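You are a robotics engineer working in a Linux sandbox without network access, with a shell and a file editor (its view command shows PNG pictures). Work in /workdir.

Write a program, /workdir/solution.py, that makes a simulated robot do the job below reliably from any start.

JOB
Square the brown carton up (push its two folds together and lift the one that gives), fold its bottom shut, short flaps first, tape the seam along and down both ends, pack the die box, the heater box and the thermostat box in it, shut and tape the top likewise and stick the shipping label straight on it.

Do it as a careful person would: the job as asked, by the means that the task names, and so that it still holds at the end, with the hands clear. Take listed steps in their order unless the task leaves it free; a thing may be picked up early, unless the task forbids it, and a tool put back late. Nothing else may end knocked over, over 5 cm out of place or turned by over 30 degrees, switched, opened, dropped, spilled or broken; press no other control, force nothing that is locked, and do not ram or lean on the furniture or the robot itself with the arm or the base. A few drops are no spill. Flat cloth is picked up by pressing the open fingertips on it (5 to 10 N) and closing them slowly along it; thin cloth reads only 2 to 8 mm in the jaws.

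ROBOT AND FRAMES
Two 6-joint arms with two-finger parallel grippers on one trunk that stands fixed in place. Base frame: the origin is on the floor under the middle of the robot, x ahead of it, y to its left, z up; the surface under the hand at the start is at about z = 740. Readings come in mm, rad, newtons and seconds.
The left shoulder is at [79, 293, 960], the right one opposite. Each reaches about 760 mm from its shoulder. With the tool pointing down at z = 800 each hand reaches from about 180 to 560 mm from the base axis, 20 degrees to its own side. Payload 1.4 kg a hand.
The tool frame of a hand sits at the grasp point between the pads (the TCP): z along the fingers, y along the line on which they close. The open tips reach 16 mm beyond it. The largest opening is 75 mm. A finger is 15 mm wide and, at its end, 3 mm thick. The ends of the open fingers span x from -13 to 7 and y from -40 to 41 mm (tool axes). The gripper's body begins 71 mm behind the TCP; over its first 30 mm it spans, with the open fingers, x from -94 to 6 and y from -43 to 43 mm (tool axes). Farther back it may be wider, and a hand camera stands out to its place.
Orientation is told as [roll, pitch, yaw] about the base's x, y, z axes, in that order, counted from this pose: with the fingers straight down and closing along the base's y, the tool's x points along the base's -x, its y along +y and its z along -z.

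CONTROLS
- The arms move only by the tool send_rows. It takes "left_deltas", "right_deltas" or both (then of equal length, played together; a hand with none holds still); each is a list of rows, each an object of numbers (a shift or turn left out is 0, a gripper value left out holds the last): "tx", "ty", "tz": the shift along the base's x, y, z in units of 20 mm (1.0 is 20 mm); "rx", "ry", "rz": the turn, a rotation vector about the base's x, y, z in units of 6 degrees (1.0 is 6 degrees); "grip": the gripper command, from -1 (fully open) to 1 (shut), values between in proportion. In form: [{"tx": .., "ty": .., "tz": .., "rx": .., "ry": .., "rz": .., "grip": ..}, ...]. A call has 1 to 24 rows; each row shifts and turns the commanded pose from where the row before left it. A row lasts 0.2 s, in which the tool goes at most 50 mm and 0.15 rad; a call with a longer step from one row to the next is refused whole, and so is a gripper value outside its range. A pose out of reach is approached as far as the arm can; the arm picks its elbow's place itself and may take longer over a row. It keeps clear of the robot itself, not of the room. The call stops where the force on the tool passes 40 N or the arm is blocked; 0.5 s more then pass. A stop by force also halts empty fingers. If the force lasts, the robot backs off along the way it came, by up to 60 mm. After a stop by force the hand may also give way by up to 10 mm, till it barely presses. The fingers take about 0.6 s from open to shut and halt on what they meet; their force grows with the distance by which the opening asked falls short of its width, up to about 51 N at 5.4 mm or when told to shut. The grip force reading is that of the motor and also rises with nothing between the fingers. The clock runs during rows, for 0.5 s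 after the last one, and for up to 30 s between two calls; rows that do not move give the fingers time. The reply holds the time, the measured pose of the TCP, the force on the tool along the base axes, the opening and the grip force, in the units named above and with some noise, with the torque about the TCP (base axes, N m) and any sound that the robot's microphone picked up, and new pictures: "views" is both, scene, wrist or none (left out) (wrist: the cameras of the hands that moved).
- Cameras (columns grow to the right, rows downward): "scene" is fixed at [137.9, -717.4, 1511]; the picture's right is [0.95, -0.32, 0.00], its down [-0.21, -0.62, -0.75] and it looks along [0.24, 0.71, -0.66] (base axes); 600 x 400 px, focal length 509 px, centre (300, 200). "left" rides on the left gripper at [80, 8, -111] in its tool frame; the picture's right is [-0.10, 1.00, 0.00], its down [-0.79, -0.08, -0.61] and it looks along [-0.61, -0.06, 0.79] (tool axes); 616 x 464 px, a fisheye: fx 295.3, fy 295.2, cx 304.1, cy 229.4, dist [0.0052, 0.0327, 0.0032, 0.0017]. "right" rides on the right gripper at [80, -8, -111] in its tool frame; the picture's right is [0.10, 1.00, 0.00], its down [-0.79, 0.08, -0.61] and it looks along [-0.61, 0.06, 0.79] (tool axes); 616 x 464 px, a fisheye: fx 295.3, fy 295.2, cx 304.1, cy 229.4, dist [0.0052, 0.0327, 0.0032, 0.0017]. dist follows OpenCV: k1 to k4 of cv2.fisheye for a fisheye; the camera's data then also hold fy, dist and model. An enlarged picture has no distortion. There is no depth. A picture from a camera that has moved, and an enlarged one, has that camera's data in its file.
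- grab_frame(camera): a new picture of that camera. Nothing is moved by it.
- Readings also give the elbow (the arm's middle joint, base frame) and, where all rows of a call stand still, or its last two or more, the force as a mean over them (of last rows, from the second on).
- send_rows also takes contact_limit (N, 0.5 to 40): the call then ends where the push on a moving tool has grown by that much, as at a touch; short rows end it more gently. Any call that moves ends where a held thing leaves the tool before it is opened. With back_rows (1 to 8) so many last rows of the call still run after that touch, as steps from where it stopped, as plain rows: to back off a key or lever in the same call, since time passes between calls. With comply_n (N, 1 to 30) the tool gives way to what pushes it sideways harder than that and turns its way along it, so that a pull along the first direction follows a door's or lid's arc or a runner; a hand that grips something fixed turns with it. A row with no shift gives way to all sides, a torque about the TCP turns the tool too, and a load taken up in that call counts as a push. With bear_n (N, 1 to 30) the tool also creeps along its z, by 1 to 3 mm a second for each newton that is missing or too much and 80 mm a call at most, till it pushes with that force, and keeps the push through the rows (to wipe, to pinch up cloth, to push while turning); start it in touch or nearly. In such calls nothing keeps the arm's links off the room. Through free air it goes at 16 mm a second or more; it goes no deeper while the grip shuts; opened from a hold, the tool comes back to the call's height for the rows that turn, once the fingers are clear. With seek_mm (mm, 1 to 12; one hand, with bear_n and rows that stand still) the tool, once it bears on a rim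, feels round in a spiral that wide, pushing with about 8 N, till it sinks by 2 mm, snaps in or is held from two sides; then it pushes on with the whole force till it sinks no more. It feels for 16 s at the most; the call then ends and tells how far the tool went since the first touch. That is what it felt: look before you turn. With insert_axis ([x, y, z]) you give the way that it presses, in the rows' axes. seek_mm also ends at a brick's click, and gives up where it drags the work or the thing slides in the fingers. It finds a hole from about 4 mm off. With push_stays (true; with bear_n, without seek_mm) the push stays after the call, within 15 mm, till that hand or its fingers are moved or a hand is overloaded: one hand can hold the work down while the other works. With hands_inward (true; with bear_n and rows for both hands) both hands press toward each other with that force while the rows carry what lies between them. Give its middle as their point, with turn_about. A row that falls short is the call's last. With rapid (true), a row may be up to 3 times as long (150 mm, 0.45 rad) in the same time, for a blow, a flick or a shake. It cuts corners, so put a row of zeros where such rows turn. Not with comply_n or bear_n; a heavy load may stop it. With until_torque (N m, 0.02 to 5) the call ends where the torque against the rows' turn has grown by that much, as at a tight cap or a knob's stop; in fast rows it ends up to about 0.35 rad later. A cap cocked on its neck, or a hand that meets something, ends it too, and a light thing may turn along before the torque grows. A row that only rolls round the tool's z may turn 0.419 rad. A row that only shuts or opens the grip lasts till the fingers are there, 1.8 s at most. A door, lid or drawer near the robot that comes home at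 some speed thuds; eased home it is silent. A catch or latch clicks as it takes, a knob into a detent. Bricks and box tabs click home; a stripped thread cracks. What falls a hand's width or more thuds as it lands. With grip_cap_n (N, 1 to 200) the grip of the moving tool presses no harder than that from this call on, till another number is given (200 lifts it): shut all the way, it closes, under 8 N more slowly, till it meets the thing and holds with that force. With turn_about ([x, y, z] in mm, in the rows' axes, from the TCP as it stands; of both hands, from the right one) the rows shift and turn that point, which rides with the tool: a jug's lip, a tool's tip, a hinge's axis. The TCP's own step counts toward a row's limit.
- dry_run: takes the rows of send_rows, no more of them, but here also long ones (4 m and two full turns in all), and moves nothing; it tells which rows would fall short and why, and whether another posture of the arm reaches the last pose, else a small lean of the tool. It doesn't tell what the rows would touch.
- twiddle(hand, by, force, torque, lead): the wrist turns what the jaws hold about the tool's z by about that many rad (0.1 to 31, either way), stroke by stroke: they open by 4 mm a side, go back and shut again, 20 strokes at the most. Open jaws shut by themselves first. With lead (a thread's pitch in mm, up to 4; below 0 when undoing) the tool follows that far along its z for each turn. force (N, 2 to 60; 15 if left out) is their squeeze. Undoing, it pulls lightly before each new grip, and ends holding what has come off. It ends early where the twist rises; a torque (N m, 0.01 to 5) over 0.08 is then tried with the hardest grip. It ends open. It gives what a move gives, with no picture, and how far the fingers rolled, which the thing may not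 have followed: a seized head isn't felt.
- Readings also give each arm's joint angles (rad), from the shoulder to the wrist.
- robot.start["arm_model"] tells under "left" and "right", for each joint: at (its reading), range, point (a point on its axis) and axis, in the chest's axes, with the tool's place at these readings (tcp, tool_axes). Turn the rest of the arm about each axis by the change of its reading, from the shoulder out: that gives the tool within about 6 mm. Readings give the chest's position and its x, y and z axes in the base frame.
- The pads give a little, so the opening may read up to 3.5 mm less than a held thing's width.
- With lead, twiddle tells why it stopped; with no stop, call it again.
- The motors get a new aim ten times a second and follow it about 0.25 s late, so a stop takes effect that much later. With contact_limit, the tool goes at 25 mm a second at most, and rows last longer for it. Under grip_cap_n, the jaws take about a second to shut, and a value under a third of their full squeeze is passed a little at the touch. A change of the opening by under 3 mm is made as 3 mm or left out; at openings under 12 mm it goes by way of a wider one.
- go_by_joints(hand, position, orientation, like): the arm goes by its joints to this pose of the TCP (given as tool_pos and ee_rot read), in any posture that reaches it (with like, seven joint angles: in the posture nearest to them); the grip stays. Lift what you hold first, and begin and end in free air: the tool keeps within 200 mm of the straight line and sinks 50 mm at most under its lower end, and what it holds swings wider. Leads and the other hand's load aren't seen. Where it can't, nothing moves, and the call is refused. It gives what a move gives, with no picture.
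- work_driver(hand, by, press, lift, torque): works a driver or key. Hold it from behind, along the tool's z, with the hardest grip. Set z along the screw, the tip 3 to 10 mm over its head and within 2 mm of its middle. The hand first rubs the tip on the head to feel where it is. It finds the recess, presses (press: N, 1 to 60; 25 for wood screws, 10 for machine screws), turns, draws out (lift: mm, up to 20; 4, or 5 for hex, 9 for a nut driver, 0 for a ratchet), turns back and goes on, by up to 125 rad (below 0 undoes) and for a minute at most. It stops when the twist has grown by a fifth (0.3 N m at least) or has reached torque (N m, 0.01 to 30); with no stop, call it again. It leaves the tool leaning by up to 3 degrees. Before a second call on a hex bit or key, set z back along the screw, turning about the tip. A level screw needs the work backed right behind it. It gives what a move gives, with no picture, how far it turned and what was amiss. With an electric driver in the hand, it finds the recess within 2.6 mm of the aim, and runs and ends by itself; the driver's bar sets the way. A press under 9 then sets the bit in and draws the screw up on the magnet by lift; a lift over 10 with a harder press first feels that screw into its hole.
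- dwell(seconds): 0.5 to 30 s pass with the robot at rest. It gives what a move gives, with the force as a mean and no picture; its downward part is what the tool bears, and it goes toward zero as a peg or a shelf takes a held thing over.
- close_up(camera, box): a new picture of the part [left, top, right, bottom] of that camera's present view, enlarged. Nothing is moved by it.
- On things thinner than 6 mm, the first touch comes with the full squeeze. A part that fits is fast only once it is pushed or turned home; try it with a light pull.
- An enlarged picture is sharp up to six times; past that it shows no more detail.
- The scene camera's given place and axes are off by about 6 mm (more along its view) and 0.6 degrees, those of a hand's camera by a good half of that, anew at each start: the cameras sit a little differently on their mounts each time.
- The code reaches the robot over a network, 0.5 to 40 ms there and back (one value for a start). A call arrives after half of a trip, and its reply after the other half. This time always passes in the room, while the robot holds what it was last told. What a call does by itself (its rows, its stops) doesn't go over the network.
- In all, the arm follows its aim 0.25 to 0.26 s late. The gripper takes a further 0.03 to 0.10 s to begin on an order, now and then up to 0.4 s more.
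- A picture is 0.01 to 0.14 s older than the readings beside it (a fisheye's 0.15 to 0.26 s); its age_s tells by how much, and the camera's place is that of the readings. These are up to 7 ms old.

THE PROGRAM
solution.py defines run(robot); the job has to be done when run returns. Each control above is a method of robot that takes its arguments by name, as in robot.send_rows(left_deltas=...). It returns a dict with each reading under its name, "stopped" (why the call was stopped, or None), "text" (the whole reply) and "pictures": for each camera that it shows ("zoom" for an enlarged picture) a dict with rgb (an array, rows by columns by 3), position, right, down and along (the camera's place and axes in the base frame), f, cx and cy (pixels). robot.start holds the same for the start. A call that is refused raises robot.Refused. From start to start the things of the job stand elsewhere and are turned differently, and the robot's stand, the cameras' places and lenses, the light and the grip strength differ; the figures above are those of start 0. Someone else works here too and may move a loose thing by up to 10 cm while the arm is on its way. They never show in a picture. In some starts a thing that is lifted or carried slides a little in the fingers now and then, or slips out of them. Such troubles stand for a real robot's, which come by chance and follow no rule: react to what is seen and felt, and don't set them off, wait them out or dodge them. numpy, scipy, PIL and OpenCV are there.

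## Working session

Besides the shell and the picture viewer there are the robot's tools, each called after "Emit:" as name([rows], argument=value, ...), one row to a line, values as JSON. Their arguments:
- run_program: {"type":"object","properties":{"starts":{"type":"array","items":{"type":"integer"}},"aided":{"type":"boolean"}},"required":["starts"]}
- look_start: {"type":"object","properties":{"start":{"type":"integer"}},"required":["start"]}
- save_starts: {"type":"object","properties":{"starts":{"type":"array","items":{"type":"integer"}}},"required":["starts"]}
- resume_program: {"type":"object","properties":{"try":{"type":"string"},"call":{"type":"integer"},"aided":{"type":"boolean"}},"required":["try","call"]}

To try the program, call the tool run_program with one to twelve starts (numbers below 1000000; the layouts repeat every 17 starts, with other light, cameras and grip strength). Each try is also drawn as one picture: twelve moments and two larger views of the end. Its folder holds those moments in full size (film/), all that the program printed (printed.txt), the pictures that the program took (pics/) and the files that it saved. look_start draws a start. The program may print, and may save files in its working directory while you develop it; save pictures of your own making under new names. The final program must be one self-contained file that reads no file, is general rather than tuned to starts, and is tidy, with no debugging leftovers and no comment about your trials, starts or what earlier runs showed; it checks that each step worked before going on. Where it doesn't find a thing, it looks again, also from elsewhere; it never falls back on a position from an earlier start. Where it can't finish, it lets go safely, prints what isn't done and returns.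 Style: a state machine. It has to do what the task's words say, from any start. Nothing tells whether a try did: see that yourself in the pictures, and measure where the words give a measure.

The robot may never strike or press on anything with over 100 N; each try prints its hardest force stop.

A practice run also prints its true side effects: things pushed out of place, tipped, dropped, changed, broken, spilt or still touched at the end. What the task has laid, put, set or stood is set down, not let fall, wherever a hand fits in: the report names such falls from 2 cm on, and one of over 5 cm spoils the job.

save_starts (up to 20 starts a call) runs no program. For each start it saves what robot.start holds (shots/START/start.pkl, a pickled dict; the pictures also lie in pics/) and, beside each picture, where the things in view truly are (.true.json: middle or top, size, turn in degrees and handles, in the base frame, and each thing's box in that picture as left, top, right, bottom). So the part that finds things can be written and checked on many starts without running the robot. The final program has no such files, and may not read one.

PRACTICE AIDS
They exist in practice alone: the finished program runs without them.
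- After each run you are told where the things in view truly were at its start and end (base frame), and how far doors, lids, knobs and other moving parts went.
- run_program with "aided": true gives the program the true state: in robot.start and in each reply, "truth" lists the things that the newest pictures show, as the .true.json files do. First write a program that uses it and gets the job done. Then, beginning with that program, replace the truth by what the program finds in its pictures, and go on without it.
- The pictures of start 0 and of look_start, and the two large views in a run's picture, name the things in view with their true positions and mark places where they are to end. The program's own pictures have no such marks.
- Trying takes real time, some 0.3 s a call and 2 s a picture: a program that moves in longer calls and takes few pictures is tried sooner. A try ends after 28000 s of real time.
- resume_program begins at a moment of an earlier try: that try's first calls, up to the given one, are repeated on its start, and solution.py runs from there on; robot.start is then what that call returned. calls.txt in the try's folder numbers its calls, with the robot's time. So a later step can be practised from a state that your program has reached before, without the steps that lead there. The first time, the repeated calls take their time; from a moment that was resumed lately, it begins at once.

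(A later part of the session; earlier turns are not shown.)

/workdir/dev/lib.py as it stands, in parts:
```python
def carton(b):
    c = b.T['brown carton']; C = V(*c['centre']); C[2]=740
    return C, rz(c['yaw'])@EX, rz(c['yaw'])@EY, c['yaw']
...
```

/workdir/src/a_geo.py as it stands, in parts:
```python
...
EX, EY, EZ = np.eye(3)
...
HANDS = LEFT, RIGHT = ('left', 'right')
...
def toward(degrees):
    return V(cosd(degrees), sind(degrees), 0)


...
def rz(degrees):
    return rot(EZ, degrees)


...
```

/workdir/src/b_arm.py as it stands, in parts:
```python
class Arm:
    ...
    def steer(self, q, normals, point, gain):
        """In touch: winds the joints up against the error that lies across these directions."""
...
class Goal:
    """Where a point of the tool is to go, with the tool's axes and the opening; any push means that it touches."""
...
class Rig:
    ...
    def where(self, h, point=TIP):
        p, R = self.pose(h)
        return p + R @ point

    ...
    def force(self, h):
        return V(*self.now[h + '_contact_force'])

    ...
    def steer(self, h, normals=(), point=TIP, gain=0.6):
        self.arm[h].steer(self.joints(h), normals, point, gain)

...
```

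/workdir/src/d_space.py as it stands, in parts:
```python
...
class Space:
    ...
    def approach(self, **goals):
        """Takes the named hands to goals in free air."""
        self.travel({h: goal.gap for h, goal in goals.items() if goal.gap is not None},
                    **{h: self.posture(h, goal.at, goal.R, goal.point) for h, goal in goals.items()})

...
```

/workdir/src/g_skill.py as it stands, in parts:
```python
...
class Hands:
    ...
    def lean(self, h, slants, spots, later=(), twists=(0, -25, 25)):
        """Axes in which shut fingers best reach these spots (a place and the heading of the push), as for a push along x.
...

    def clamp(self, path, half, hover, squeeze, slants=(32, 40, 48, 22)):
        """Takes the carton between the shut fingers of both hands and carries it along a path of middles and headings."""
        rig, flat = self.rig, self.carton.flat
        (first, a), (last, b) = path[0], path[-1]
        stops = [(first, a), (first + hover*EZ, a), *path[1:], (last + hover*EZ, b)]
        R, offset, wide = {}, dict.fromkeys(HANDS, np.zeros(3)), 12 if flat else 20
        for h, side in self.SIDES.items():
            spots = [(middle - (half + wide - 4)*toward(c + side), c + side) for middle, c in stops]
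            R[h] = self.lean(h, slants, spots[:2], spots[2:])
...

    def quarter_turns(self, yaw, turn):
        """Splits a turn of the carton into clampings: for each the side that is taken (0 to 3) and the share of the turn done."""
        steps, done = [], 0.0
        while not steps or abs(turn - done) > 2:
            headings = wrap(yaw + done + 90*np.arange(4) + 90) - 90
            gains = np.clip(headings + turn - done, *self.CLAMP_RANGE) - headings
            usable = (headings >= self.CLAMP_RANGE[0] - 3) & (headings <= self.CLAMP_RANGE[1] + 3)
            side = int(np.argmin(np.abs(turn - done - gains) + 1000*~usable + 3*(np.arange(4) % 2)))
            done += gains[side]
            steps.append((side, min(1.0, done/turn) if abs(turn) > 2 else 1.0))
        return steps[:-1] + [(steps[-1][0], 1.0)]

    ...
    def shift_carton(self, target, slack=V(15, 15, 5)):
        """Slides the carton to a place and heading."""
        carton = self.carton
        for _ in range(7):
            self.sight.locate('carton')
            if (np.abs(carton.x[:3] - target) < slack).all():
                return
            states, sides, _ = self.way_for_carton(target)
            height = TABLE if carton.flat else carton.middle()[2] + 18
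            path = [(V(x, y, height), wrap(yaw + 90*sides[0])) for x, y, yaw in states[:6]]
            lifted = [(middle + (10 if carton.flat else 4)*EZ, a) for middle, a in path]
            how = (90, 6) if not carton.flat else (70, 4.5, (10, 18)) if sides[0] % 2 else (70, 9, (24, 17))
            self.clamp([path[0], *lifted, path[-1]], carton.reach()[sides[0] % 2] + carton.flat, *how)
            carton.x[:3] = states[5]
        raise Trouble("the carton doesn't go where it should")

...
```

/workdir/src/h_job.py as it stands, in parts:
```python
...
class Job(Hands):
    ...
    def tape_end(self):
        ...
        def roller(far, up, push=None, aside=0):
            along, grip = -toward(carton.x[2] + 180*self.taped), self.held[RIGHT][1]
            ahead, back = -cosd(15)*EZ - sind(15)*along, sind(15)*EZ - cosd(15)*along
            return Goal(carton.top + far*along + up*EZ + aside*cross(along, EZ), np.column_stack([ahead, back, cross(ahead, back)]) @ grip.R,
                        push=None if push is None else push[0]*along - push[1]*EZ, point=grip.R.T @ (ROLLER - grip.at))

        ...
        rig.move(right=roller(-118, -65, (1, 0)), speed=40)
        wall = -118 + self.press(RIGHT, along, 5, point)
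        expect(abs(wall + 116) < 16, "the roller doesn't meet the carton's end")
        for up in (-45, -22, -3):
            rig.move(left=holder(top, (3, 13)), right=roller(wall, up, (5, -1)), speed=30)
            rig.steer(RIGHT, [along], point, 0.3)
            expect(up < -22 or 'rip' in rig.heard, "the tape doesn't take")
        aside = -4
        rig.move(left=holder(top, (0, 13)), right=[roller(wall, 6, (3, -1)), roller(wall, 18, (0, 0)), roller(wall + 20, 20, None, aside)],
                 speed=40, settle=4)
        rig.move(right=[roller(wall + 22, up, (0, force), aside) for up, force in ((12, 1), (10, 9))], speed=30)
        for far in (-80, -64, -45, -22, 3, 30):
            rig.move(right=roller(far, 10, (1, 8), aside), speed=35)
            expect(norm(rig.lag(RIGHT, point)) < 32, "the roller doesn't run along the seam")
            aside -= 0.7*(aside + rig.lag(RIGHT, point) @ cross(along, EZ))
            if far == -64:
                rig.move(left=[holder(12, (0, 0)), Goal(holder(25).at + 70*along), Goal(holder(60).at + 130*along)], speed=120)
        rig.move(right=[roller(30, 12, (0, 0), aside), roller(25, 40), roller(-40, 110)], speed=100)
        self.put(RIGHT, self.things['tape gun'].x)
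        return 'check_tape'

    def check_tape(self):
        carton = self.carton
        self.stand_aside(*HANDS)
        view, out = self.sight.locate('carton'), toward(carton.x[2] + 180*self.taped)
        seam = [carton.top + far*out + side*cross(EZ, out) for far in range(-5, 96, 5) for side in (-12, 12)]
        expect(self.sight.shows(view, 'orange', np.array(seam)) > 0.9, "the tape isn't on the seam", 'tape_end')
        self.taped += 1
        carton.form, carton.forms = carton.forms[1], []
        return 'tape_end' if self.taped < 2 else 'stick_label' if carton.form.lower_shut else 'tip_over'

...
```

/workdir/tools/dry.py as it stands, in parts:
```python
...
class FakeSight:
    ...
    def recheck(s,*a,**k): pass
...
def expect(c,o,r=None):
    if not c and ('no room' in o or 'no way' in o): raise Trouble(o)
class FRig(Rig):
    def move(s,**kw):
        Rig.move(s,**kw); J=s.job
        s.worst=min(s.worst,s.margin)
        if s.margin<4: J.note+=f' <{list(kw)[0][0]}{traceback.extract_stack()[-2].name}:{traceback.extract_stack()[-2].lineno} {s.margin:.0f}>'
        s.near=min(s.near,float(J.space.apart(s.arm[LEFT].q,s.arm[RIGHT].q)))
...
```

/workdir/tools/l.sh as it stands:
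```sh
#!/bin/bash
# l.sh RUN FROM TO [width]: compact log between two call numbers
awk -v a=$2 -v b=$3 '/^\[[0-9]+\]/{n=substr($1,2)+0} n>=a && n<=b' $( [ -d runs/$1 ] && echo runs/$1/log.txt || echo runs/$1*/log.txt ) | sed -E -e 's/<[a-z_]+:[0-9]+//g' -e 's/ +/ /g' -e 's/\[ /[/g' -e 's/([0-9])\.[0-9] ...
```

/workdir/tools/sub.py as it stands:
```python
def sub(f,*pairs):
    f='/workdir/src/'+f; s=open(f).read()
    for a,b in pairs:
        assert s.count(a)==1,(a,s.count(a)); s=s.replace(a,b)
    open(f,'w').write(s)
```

View /tmp/m.png

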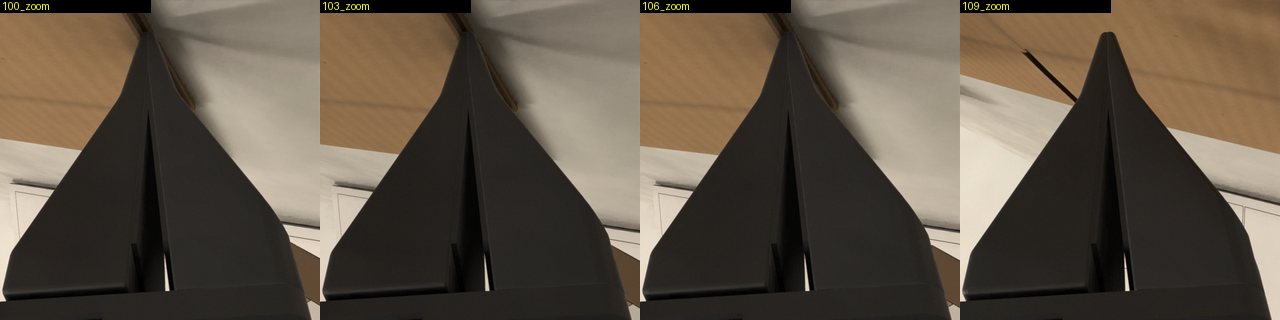

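```bash
cd /workdir && tools/l.sh 078_start11 216 241 190 | grep -v pic#; echo; grep -hE "tape_end:(1862|1864)" runs/078_start{1,11,2}/log.txt | sed -E -e 's/.*tape_end:18(..).*r \[.*\] e\[/\1 [/' -e 's/ +/ /g' | python3 -c "
import sys,re
o=''
for l in sys.stdin:
    v=[float(x) for x in re.findall(r'-?\d+\.?\d*',l)]
    if v[0]==62: print(o); o=''
    o+=f' ({(v[2]-v[1])*.707:.0f},{(v[1]+v[2])*.707:.0f},{v[3]:.0f})'
print(o)"; grep -E "LOCATE|RECHECK" runs/078_start2/log.txt | grep "die" | cut -c1-150
```

```text
[216] t371 grasp:1390 | r [353 -584 770] e[1 -4 5] r1 F[0 -1 3] g52
[217] t373 grasp:1391 | r [359 -577 756] e[1 -3 4] r1 F[-2 0 3] g22
[218] t374 take:1405 | r [349 -579 784] e[-1 1 -10] r1 F[0 -1 -6] g22
[219] t376 tape_end:1841 | l [347 -90 988] e[-4 0 0] r1 F[3 -3 1] g70
[221] t383 tape_end:1841 | r [476 -215 1159] e[-10 0 -6] r3 F[0 -1 -7] g22
 RECHECK carton x=[389 -129 -47 89 0 0 0 0] err=[1 -2 0 ] m0 s0 n270
 HOLD tape gun [3 0 0][0 0 0] m0 s0 n28 true y-48 t90 | [4 0 10] y-54 t88 | [3 -1 8] y-54 t88
[226] t387 tape_end:1845 | l [351 -88 963] e[0 1 -1 ] r0 F[1 -4 2] g70 | r [485 -230 849] e[0 0 0] r0 F[4 0 -2] g22
[227] t388 tape_end:1847 | l [352 -92 936] e[0 -2 4 ] r1 F[0 0 6] g70
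[228] t390 tape_end:1847 | l [352 -92 922] e[0 -3 5] r1 F[-1 1 12] g70
[229] t391 press:1214 | l [351 -92 917] e[0 -2 1] r1 F[-2 1 16] g70
[230] t392 press:1217 | l [350 -91 917] e[0 -2 0] r1 F[-1 2 15] g70
[231] t393 tape_end:1852 | r [473 -215 850] e[2 0 1] r0 F[5 0 -2] g22
[232] t394 press:1214 | r [471 -211 850] e[0 3 0] r1 F[6 -4 -2] g22
[233] t395 press:1217 | r [470 -211 850] e[1 2 0] r1 F[8 -4 -3] g22
[234] t397 tape_end:1856 | l [352 -92 918] e[0 -3 0] r1 F[-4 4 14] g70 | r [465 -213 866] e[-3 0 -3] r1 F[4 -5 -8] g22
[235] TEXT ['heard: rip']
[235] t398 tape_end:1856 | l [352 -92 918] e[0 -3 0] r1 F[-4 4 14] g70 | r [467 -210 891] e[-1 2 -1] r1 F[2 -3 -6] g22
[236] TEXT ['heard: rip']
[236] t400 tape_end:1856 | l [352 -92 918] e[0 -3 0] r1 F[-4 3 14] g70 | r [468 -209 914] e[0 3 2] r1 F[0 -4 -8] g22
[238] t403 tape_end:1860 | r [454 -201 937] e[2 0 2] r1 F[0 -1 -1] g22
[238] t403 tape_end:1860 | l [350 -91 917] e[-1 -2 0] r1 F[-2 2 14] g70 | r [454 -201 937] e[2 0 2] r1 F[0 -1 -1] g22
[239] TEXT ['heard: rip']
[239] t405 tape_end:1862 | r [437 -237 902] e[-12 -37 -22] r7 F[3 -2 -3] g22
[240] t406 tape_end:1864 | r [433 -239 897] e[-8 -48 -27] r8 F[7 -4 -2] g22
TROUBLE the roller doesn't run along the seam ['tape_end:1865', 'expect:29']
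=== tape_end call 240 t406
[241] TEXT ['heard: snap']
[241] t409 back_off:1471 | l [312 -49 1001] e[0 0 1] r1 F[1 1 -2] g70 | r [369 -238 1141] e[-1 0 -2] r1 F[0 0 -7] g22


 (-1,0,6) (-7,1,6) (-3,2,6) (-3,4,6) (-3,4,6) (0,6,6) (3,6,6)
 (-2,2,5) (-6,3,5) (-5,4,5) (-1,5,5) (-0,4,5) (1,5,5) (2,5,5)
 (-0,-0,4) (-7,1,4) (-5,1,4) (-3,3,4) (-2,5,5) (0,5,5) (2,7,5)
 (-2,-1,6) (-9,0,6) (-7,2,6) (-3,4,6) (-1,5,6) (-0,5,7) (3,7,7)
 (-17,-36,-22) (-28,-40,-27)
 (2,1,4) (-4,2,5) (-3,3,5) (0,5,5) (2,5,5) (1,5,5) (-1,10,5)
 (-1,2,7) (-7,4,8) (-5,5,8) (-0,8,8) (1,9,8) (2,7,8) (2,6,8)
 (-1,4,7) (-8,6,8) (-5,8,8) (-0,10,8) (1,11,8) (2,9,8) (1,8,8)
 (-0,5,8) (-8,6,9) (-5,8,9) (0,9,9) (0,10,9) (2,9,9) (0,8,9)
 (-1,0,4) (-6,2,5) (-4,3,5) (-2,5,5) (1,8,6) (1,8,6) (3,8,6)
 (-1,-0,7) (-7,4,7) (-4,5,7) (-2,7,7) (1,8,8) (1,9,8) (3,7,8)
 (-1,2,5) (-7,4,6) (-5,5,6) (-0,8,6) (1,9,6) (3,10,6) (3,8,7)
   LOCATE die box x=[589. 102. -47.] err=[-2.6 -0.5 -0.2]
   RECHECK die box x=[583. 119. -49.] err=[ 22.4 -26.4  -0.6] m1.00 s1.00 n61
   LOCATE die box x=[563. 147. -47.] err=[2.1 1.8 1.2]
   RECHECK die box x=[562. 149. -48.] err=[ 1.   3.7 -0.2] m1.00 s1.00 n69
   LOCATE die box x=[543. 155.  59.] err=[-2.5  1.3 -0.8]
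   RECHECK die box x=[544. 158.  59.] err=[-1.9  4.3 -0.8] m1.00 s1.00 n58
```

```bash
cd /workdir && python3 - <<'E'
import re
f='/workdir/src/g_skill.py'; s=open(f).read()
a=s.index("    def clamp(self"); b=s.index("    def quarter_turns")
s=s[:a]+'''    def clamp(self, path, half, hover, squeeze, planted=None):
        """Takes the carton between the shut fingers of both hands and carries it along a path of middles and headings.

        The flat one is first pushed up to a planted hand, so that the tips on the table get under its thin edge."""
        rig, (first, a), (last, b) = self.rig, path[0], path[-1]
        stops = [(first, a), (first + hover*EZ, a), *path[1:], (last + hover*EZ, b)]
        R, offset, wide = {}, dict.fromkeys(HANDS, np.zeros(3)), 11 if planted else 20

        def facing(h, c):
            return self.SIDES[h] - 90 + 0.6*(c + 90)
        for h, side in self.SIDES.items():
            spots = [(middle - (half + wide - 4)*toward(c + side), facing(h, c)) for middle, c in stops]
            R[h] = self.lean(h, (12, 20, 4) if planted else (32, 40, 48, 22), spots[:2], spots[2:])

        def goals(middle, c, out, force=None, lift=0, down=0):
            return {h: Goal(middle + offset[h] - (half + out)*toward(c + side), rz(facing(h, c)) @ R[h], 0,
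                            None if force is None else force*toward(c + side) + (lift - down*(h == planted))*EZ)
                    for h, side in self.SIDES.items()}

        def go(*steps, **how):
            rig.move(**{h: [goals(*step)[h] for step in steps] for h in HANDS}, **how)

        def check(c):
            span = (rig.where(RIGHT) - rig.where(LEFT)) @ toward(c)
            expect(-25 < span - 2*half < 15, "the carton isn't between the fingers")
        self.space.approach(**goals(first + hover*EZ, a, wide + 6))
        self.sight.recheck('carton', *HANDS)
        go((first + 25*bool(planted)*EZ, a, wide), settle=3)
        if planted:
            go((first - 6*EZ, a, wide, 0), speed=60)
            offset = {h: (rig.where(h) - first + 0.25*rig.force(h))*EZ + 1.5*(1 - 2*(h == planted))*EZ for h in HANDS}
            back = toward(a + self.SIDES[planted])
            go((first, a, wide, 0, 0, 6), (first - (wide + 4)*back, a, -4, 0, 0, 6), speed=30)
            go((first - wide*back, a, 0, squeeze, 0, 6), speed=30)
        else:
            go((first, a, wide, 0), (first, a, -4, 0), (first, a, 0, squeeze/2), (first, a, 0, squeeze), speed=40)
        check(a)
        for k in range(1, len(path), 3):
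            for h in HANDS:
                rig.steer(h, [toward(path[k - 1][1]), EZ][:1 + bool(planted)])
            go(*[(middle, c, 0, squeeze, 0.7*len(self.packed)) for middle, c in path[k:k + 3]], speed=70, turn=20)
            check(path[k:k + 3][-1][1])
        go((last, b, 0, 0), (last + 3*EZ, b, wide, 0), speed=60)
        go((last + hover*EZ, b, wide + 6))

'''+s[b:]
open(f,'w').write(s)
exec(open('tools/sub.py').read())
sub('g_skill.py',("how = (90, 6) if not carton.flat else (70, 4.5, (10, 18)) if sides[0] % 2 else (70, 9, (24, 17))",
"how = (70, 5 if sides[0] % 2 else 8, RIGHT if sides[0] == 2 else LEFT) if carton.flat else (90, 6)"),
("(middle + (10 if carton.flat else 4)*EZ, a)","(middle + (11 if carton.flat else 4)*EZ, a)"))
sub('h_job.py',("roller(wall + 20, 20, None, aside)]","roller(wall + 26, 20, None, aside)]"),
("[roller(wall + 22, up, (0, force), aside) for up, force in ((12, 1), (10, 9))]","[roller(wall + 27, up, (0.1*force, force), aside) for up, force in ((12, 1), (10, 9))]"),
("for far in (-80, -64, -45, -22, 3, 30):","for far in (-76, -62, -44, -22, 3, 30):"),("if far == -64:","if far == -62:"),
("for far in range(-5, 96, 5)","for far in range(-5, 101, 5)"))
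E
python3 tools/dry.py 2>&1 | sed -E 's/ (ready_un|make_rom|squareup|stand_up|fold_sap|creaseps|fold_lap|tape_end|check_pe|tip_over|stick_el|returnun) m[0-9]{2}( a[45][0-9])?;//g' | cut -c1-330
```

```text
0: make_rom th(c0) m29; packck di(c0) m21; packck he(c0) m10; packck th(c0) m11; t=887
1: make_rom di(c0) m31; make_rom th(c1) m19; packck di(c0) m13; packck he(c1) m46; packck he(c0) m13; packck th(c0) m11; packck th(c0) m13; t=914
2: packck di(c3) m6; packck di(c0) m12; packck he(c0) m12; packck th(c0) m14; [stick_label TROUBLE out of reach for the left arm @approach] t=801
3: make_rom di(c2) m31; packck di(c1) m23; packck di(c0) m21; packck he(c0) m10; packck th(c0) m16; t=880
4: packck di(c0) m12; packck he(c0) m12; packck th(c0) m14; stick_el <lstick_label:485 0> <lstick_label:486 2> m0; t=862
5: make_rom di(c0) m26; make_rom th(c6) m34; packck di(c0) m21; packck he(c5) m10; packck th(c0) m16; t=889
6: make_rom di(c0) m33; packck di(c0) m13; packck he(c0) m13; packck th(c7) m36; packck th(c0) m13; [stick_label TROUBLE out of reach for the left arm @approach] t=812
7: packck di(c0) m21; packck he(c7) m22; packck he(c0) m10; packck th(c0) m16; t=868
8: make_rom di(c1) m45; packck di(c0) m13; packck he(c0) m13; [pack TROUBLE no way to take the thermostat box @pack] packck m99; t=489
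9: packck di(c2) m18; packck di(c0) m19; packck he(c0) m19; packck th(c6) m49; packck th(c0) m17; t=897
10: packck di(c0) m21; packck he(c0) m10; packck th(c6) m53; packck th(c0) m16; stick_el <lstick_label:494 0> <lstick_label:495 -3> <lstick_label:505 1> <lstick_label:506 -9> <lstick_label:507 -21> m-21; t=867
11: make_rom th(c0) m22; packck di(c12) m23; packck di(c0) m21; packck he(c1) m39; packck he(c0) m10; packck th(c1) m38; packck th(c0) m16; t=941
12: packck di(c2) m21; [pack TROUBLE no free way for the left arm @approach] packck di(c0) m26; t=448
13: make_rom di(c0) m37; make_rom th(c1) m30; packck di(c0) m13; packck he(c0) m13; packck th(c0) m13; t=877
14: make_rom he(c0) m24; make_rom di(c3) m12; packck di(c0) m21; packck he(c0) m10; packck th(c0) m16; t=886
15: packck di(c7) m23; packck di(c0) m21; packck he(c0) m10; packck th(c2) m31; packck th(c0) m16; t=889
16: make_rom di(c1) m28; make_rom th(c0) m27; packck di(c0) m21; packck he(c0) m44; packck he(c0) m10; packck th(c0) m16; stick_el <lstick_label:485 -1> <lstick_label:486 2> m-1; t=894
```

```bash
cd /workdir && wc -l src/*.py && ls runs | tail -12
```

```text
   113 src/a_geo.py
   287 src/b_arm.py
   168 src/c_things.py
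   129 src/d_space.py
   108 src/dev.py
   258 src/e_see.py
   215 src/f_sight.py
   313 src/g_skill.py
   522 src/h_job.py
    12 src/survey.py
     2 src/z_run.py
  2127 total
075_start11
075_start2
076_start0
076_start1
076_start11
076_start2
077_start2
078_start0
078_start1
078_start11
078_start2
079_start1
```

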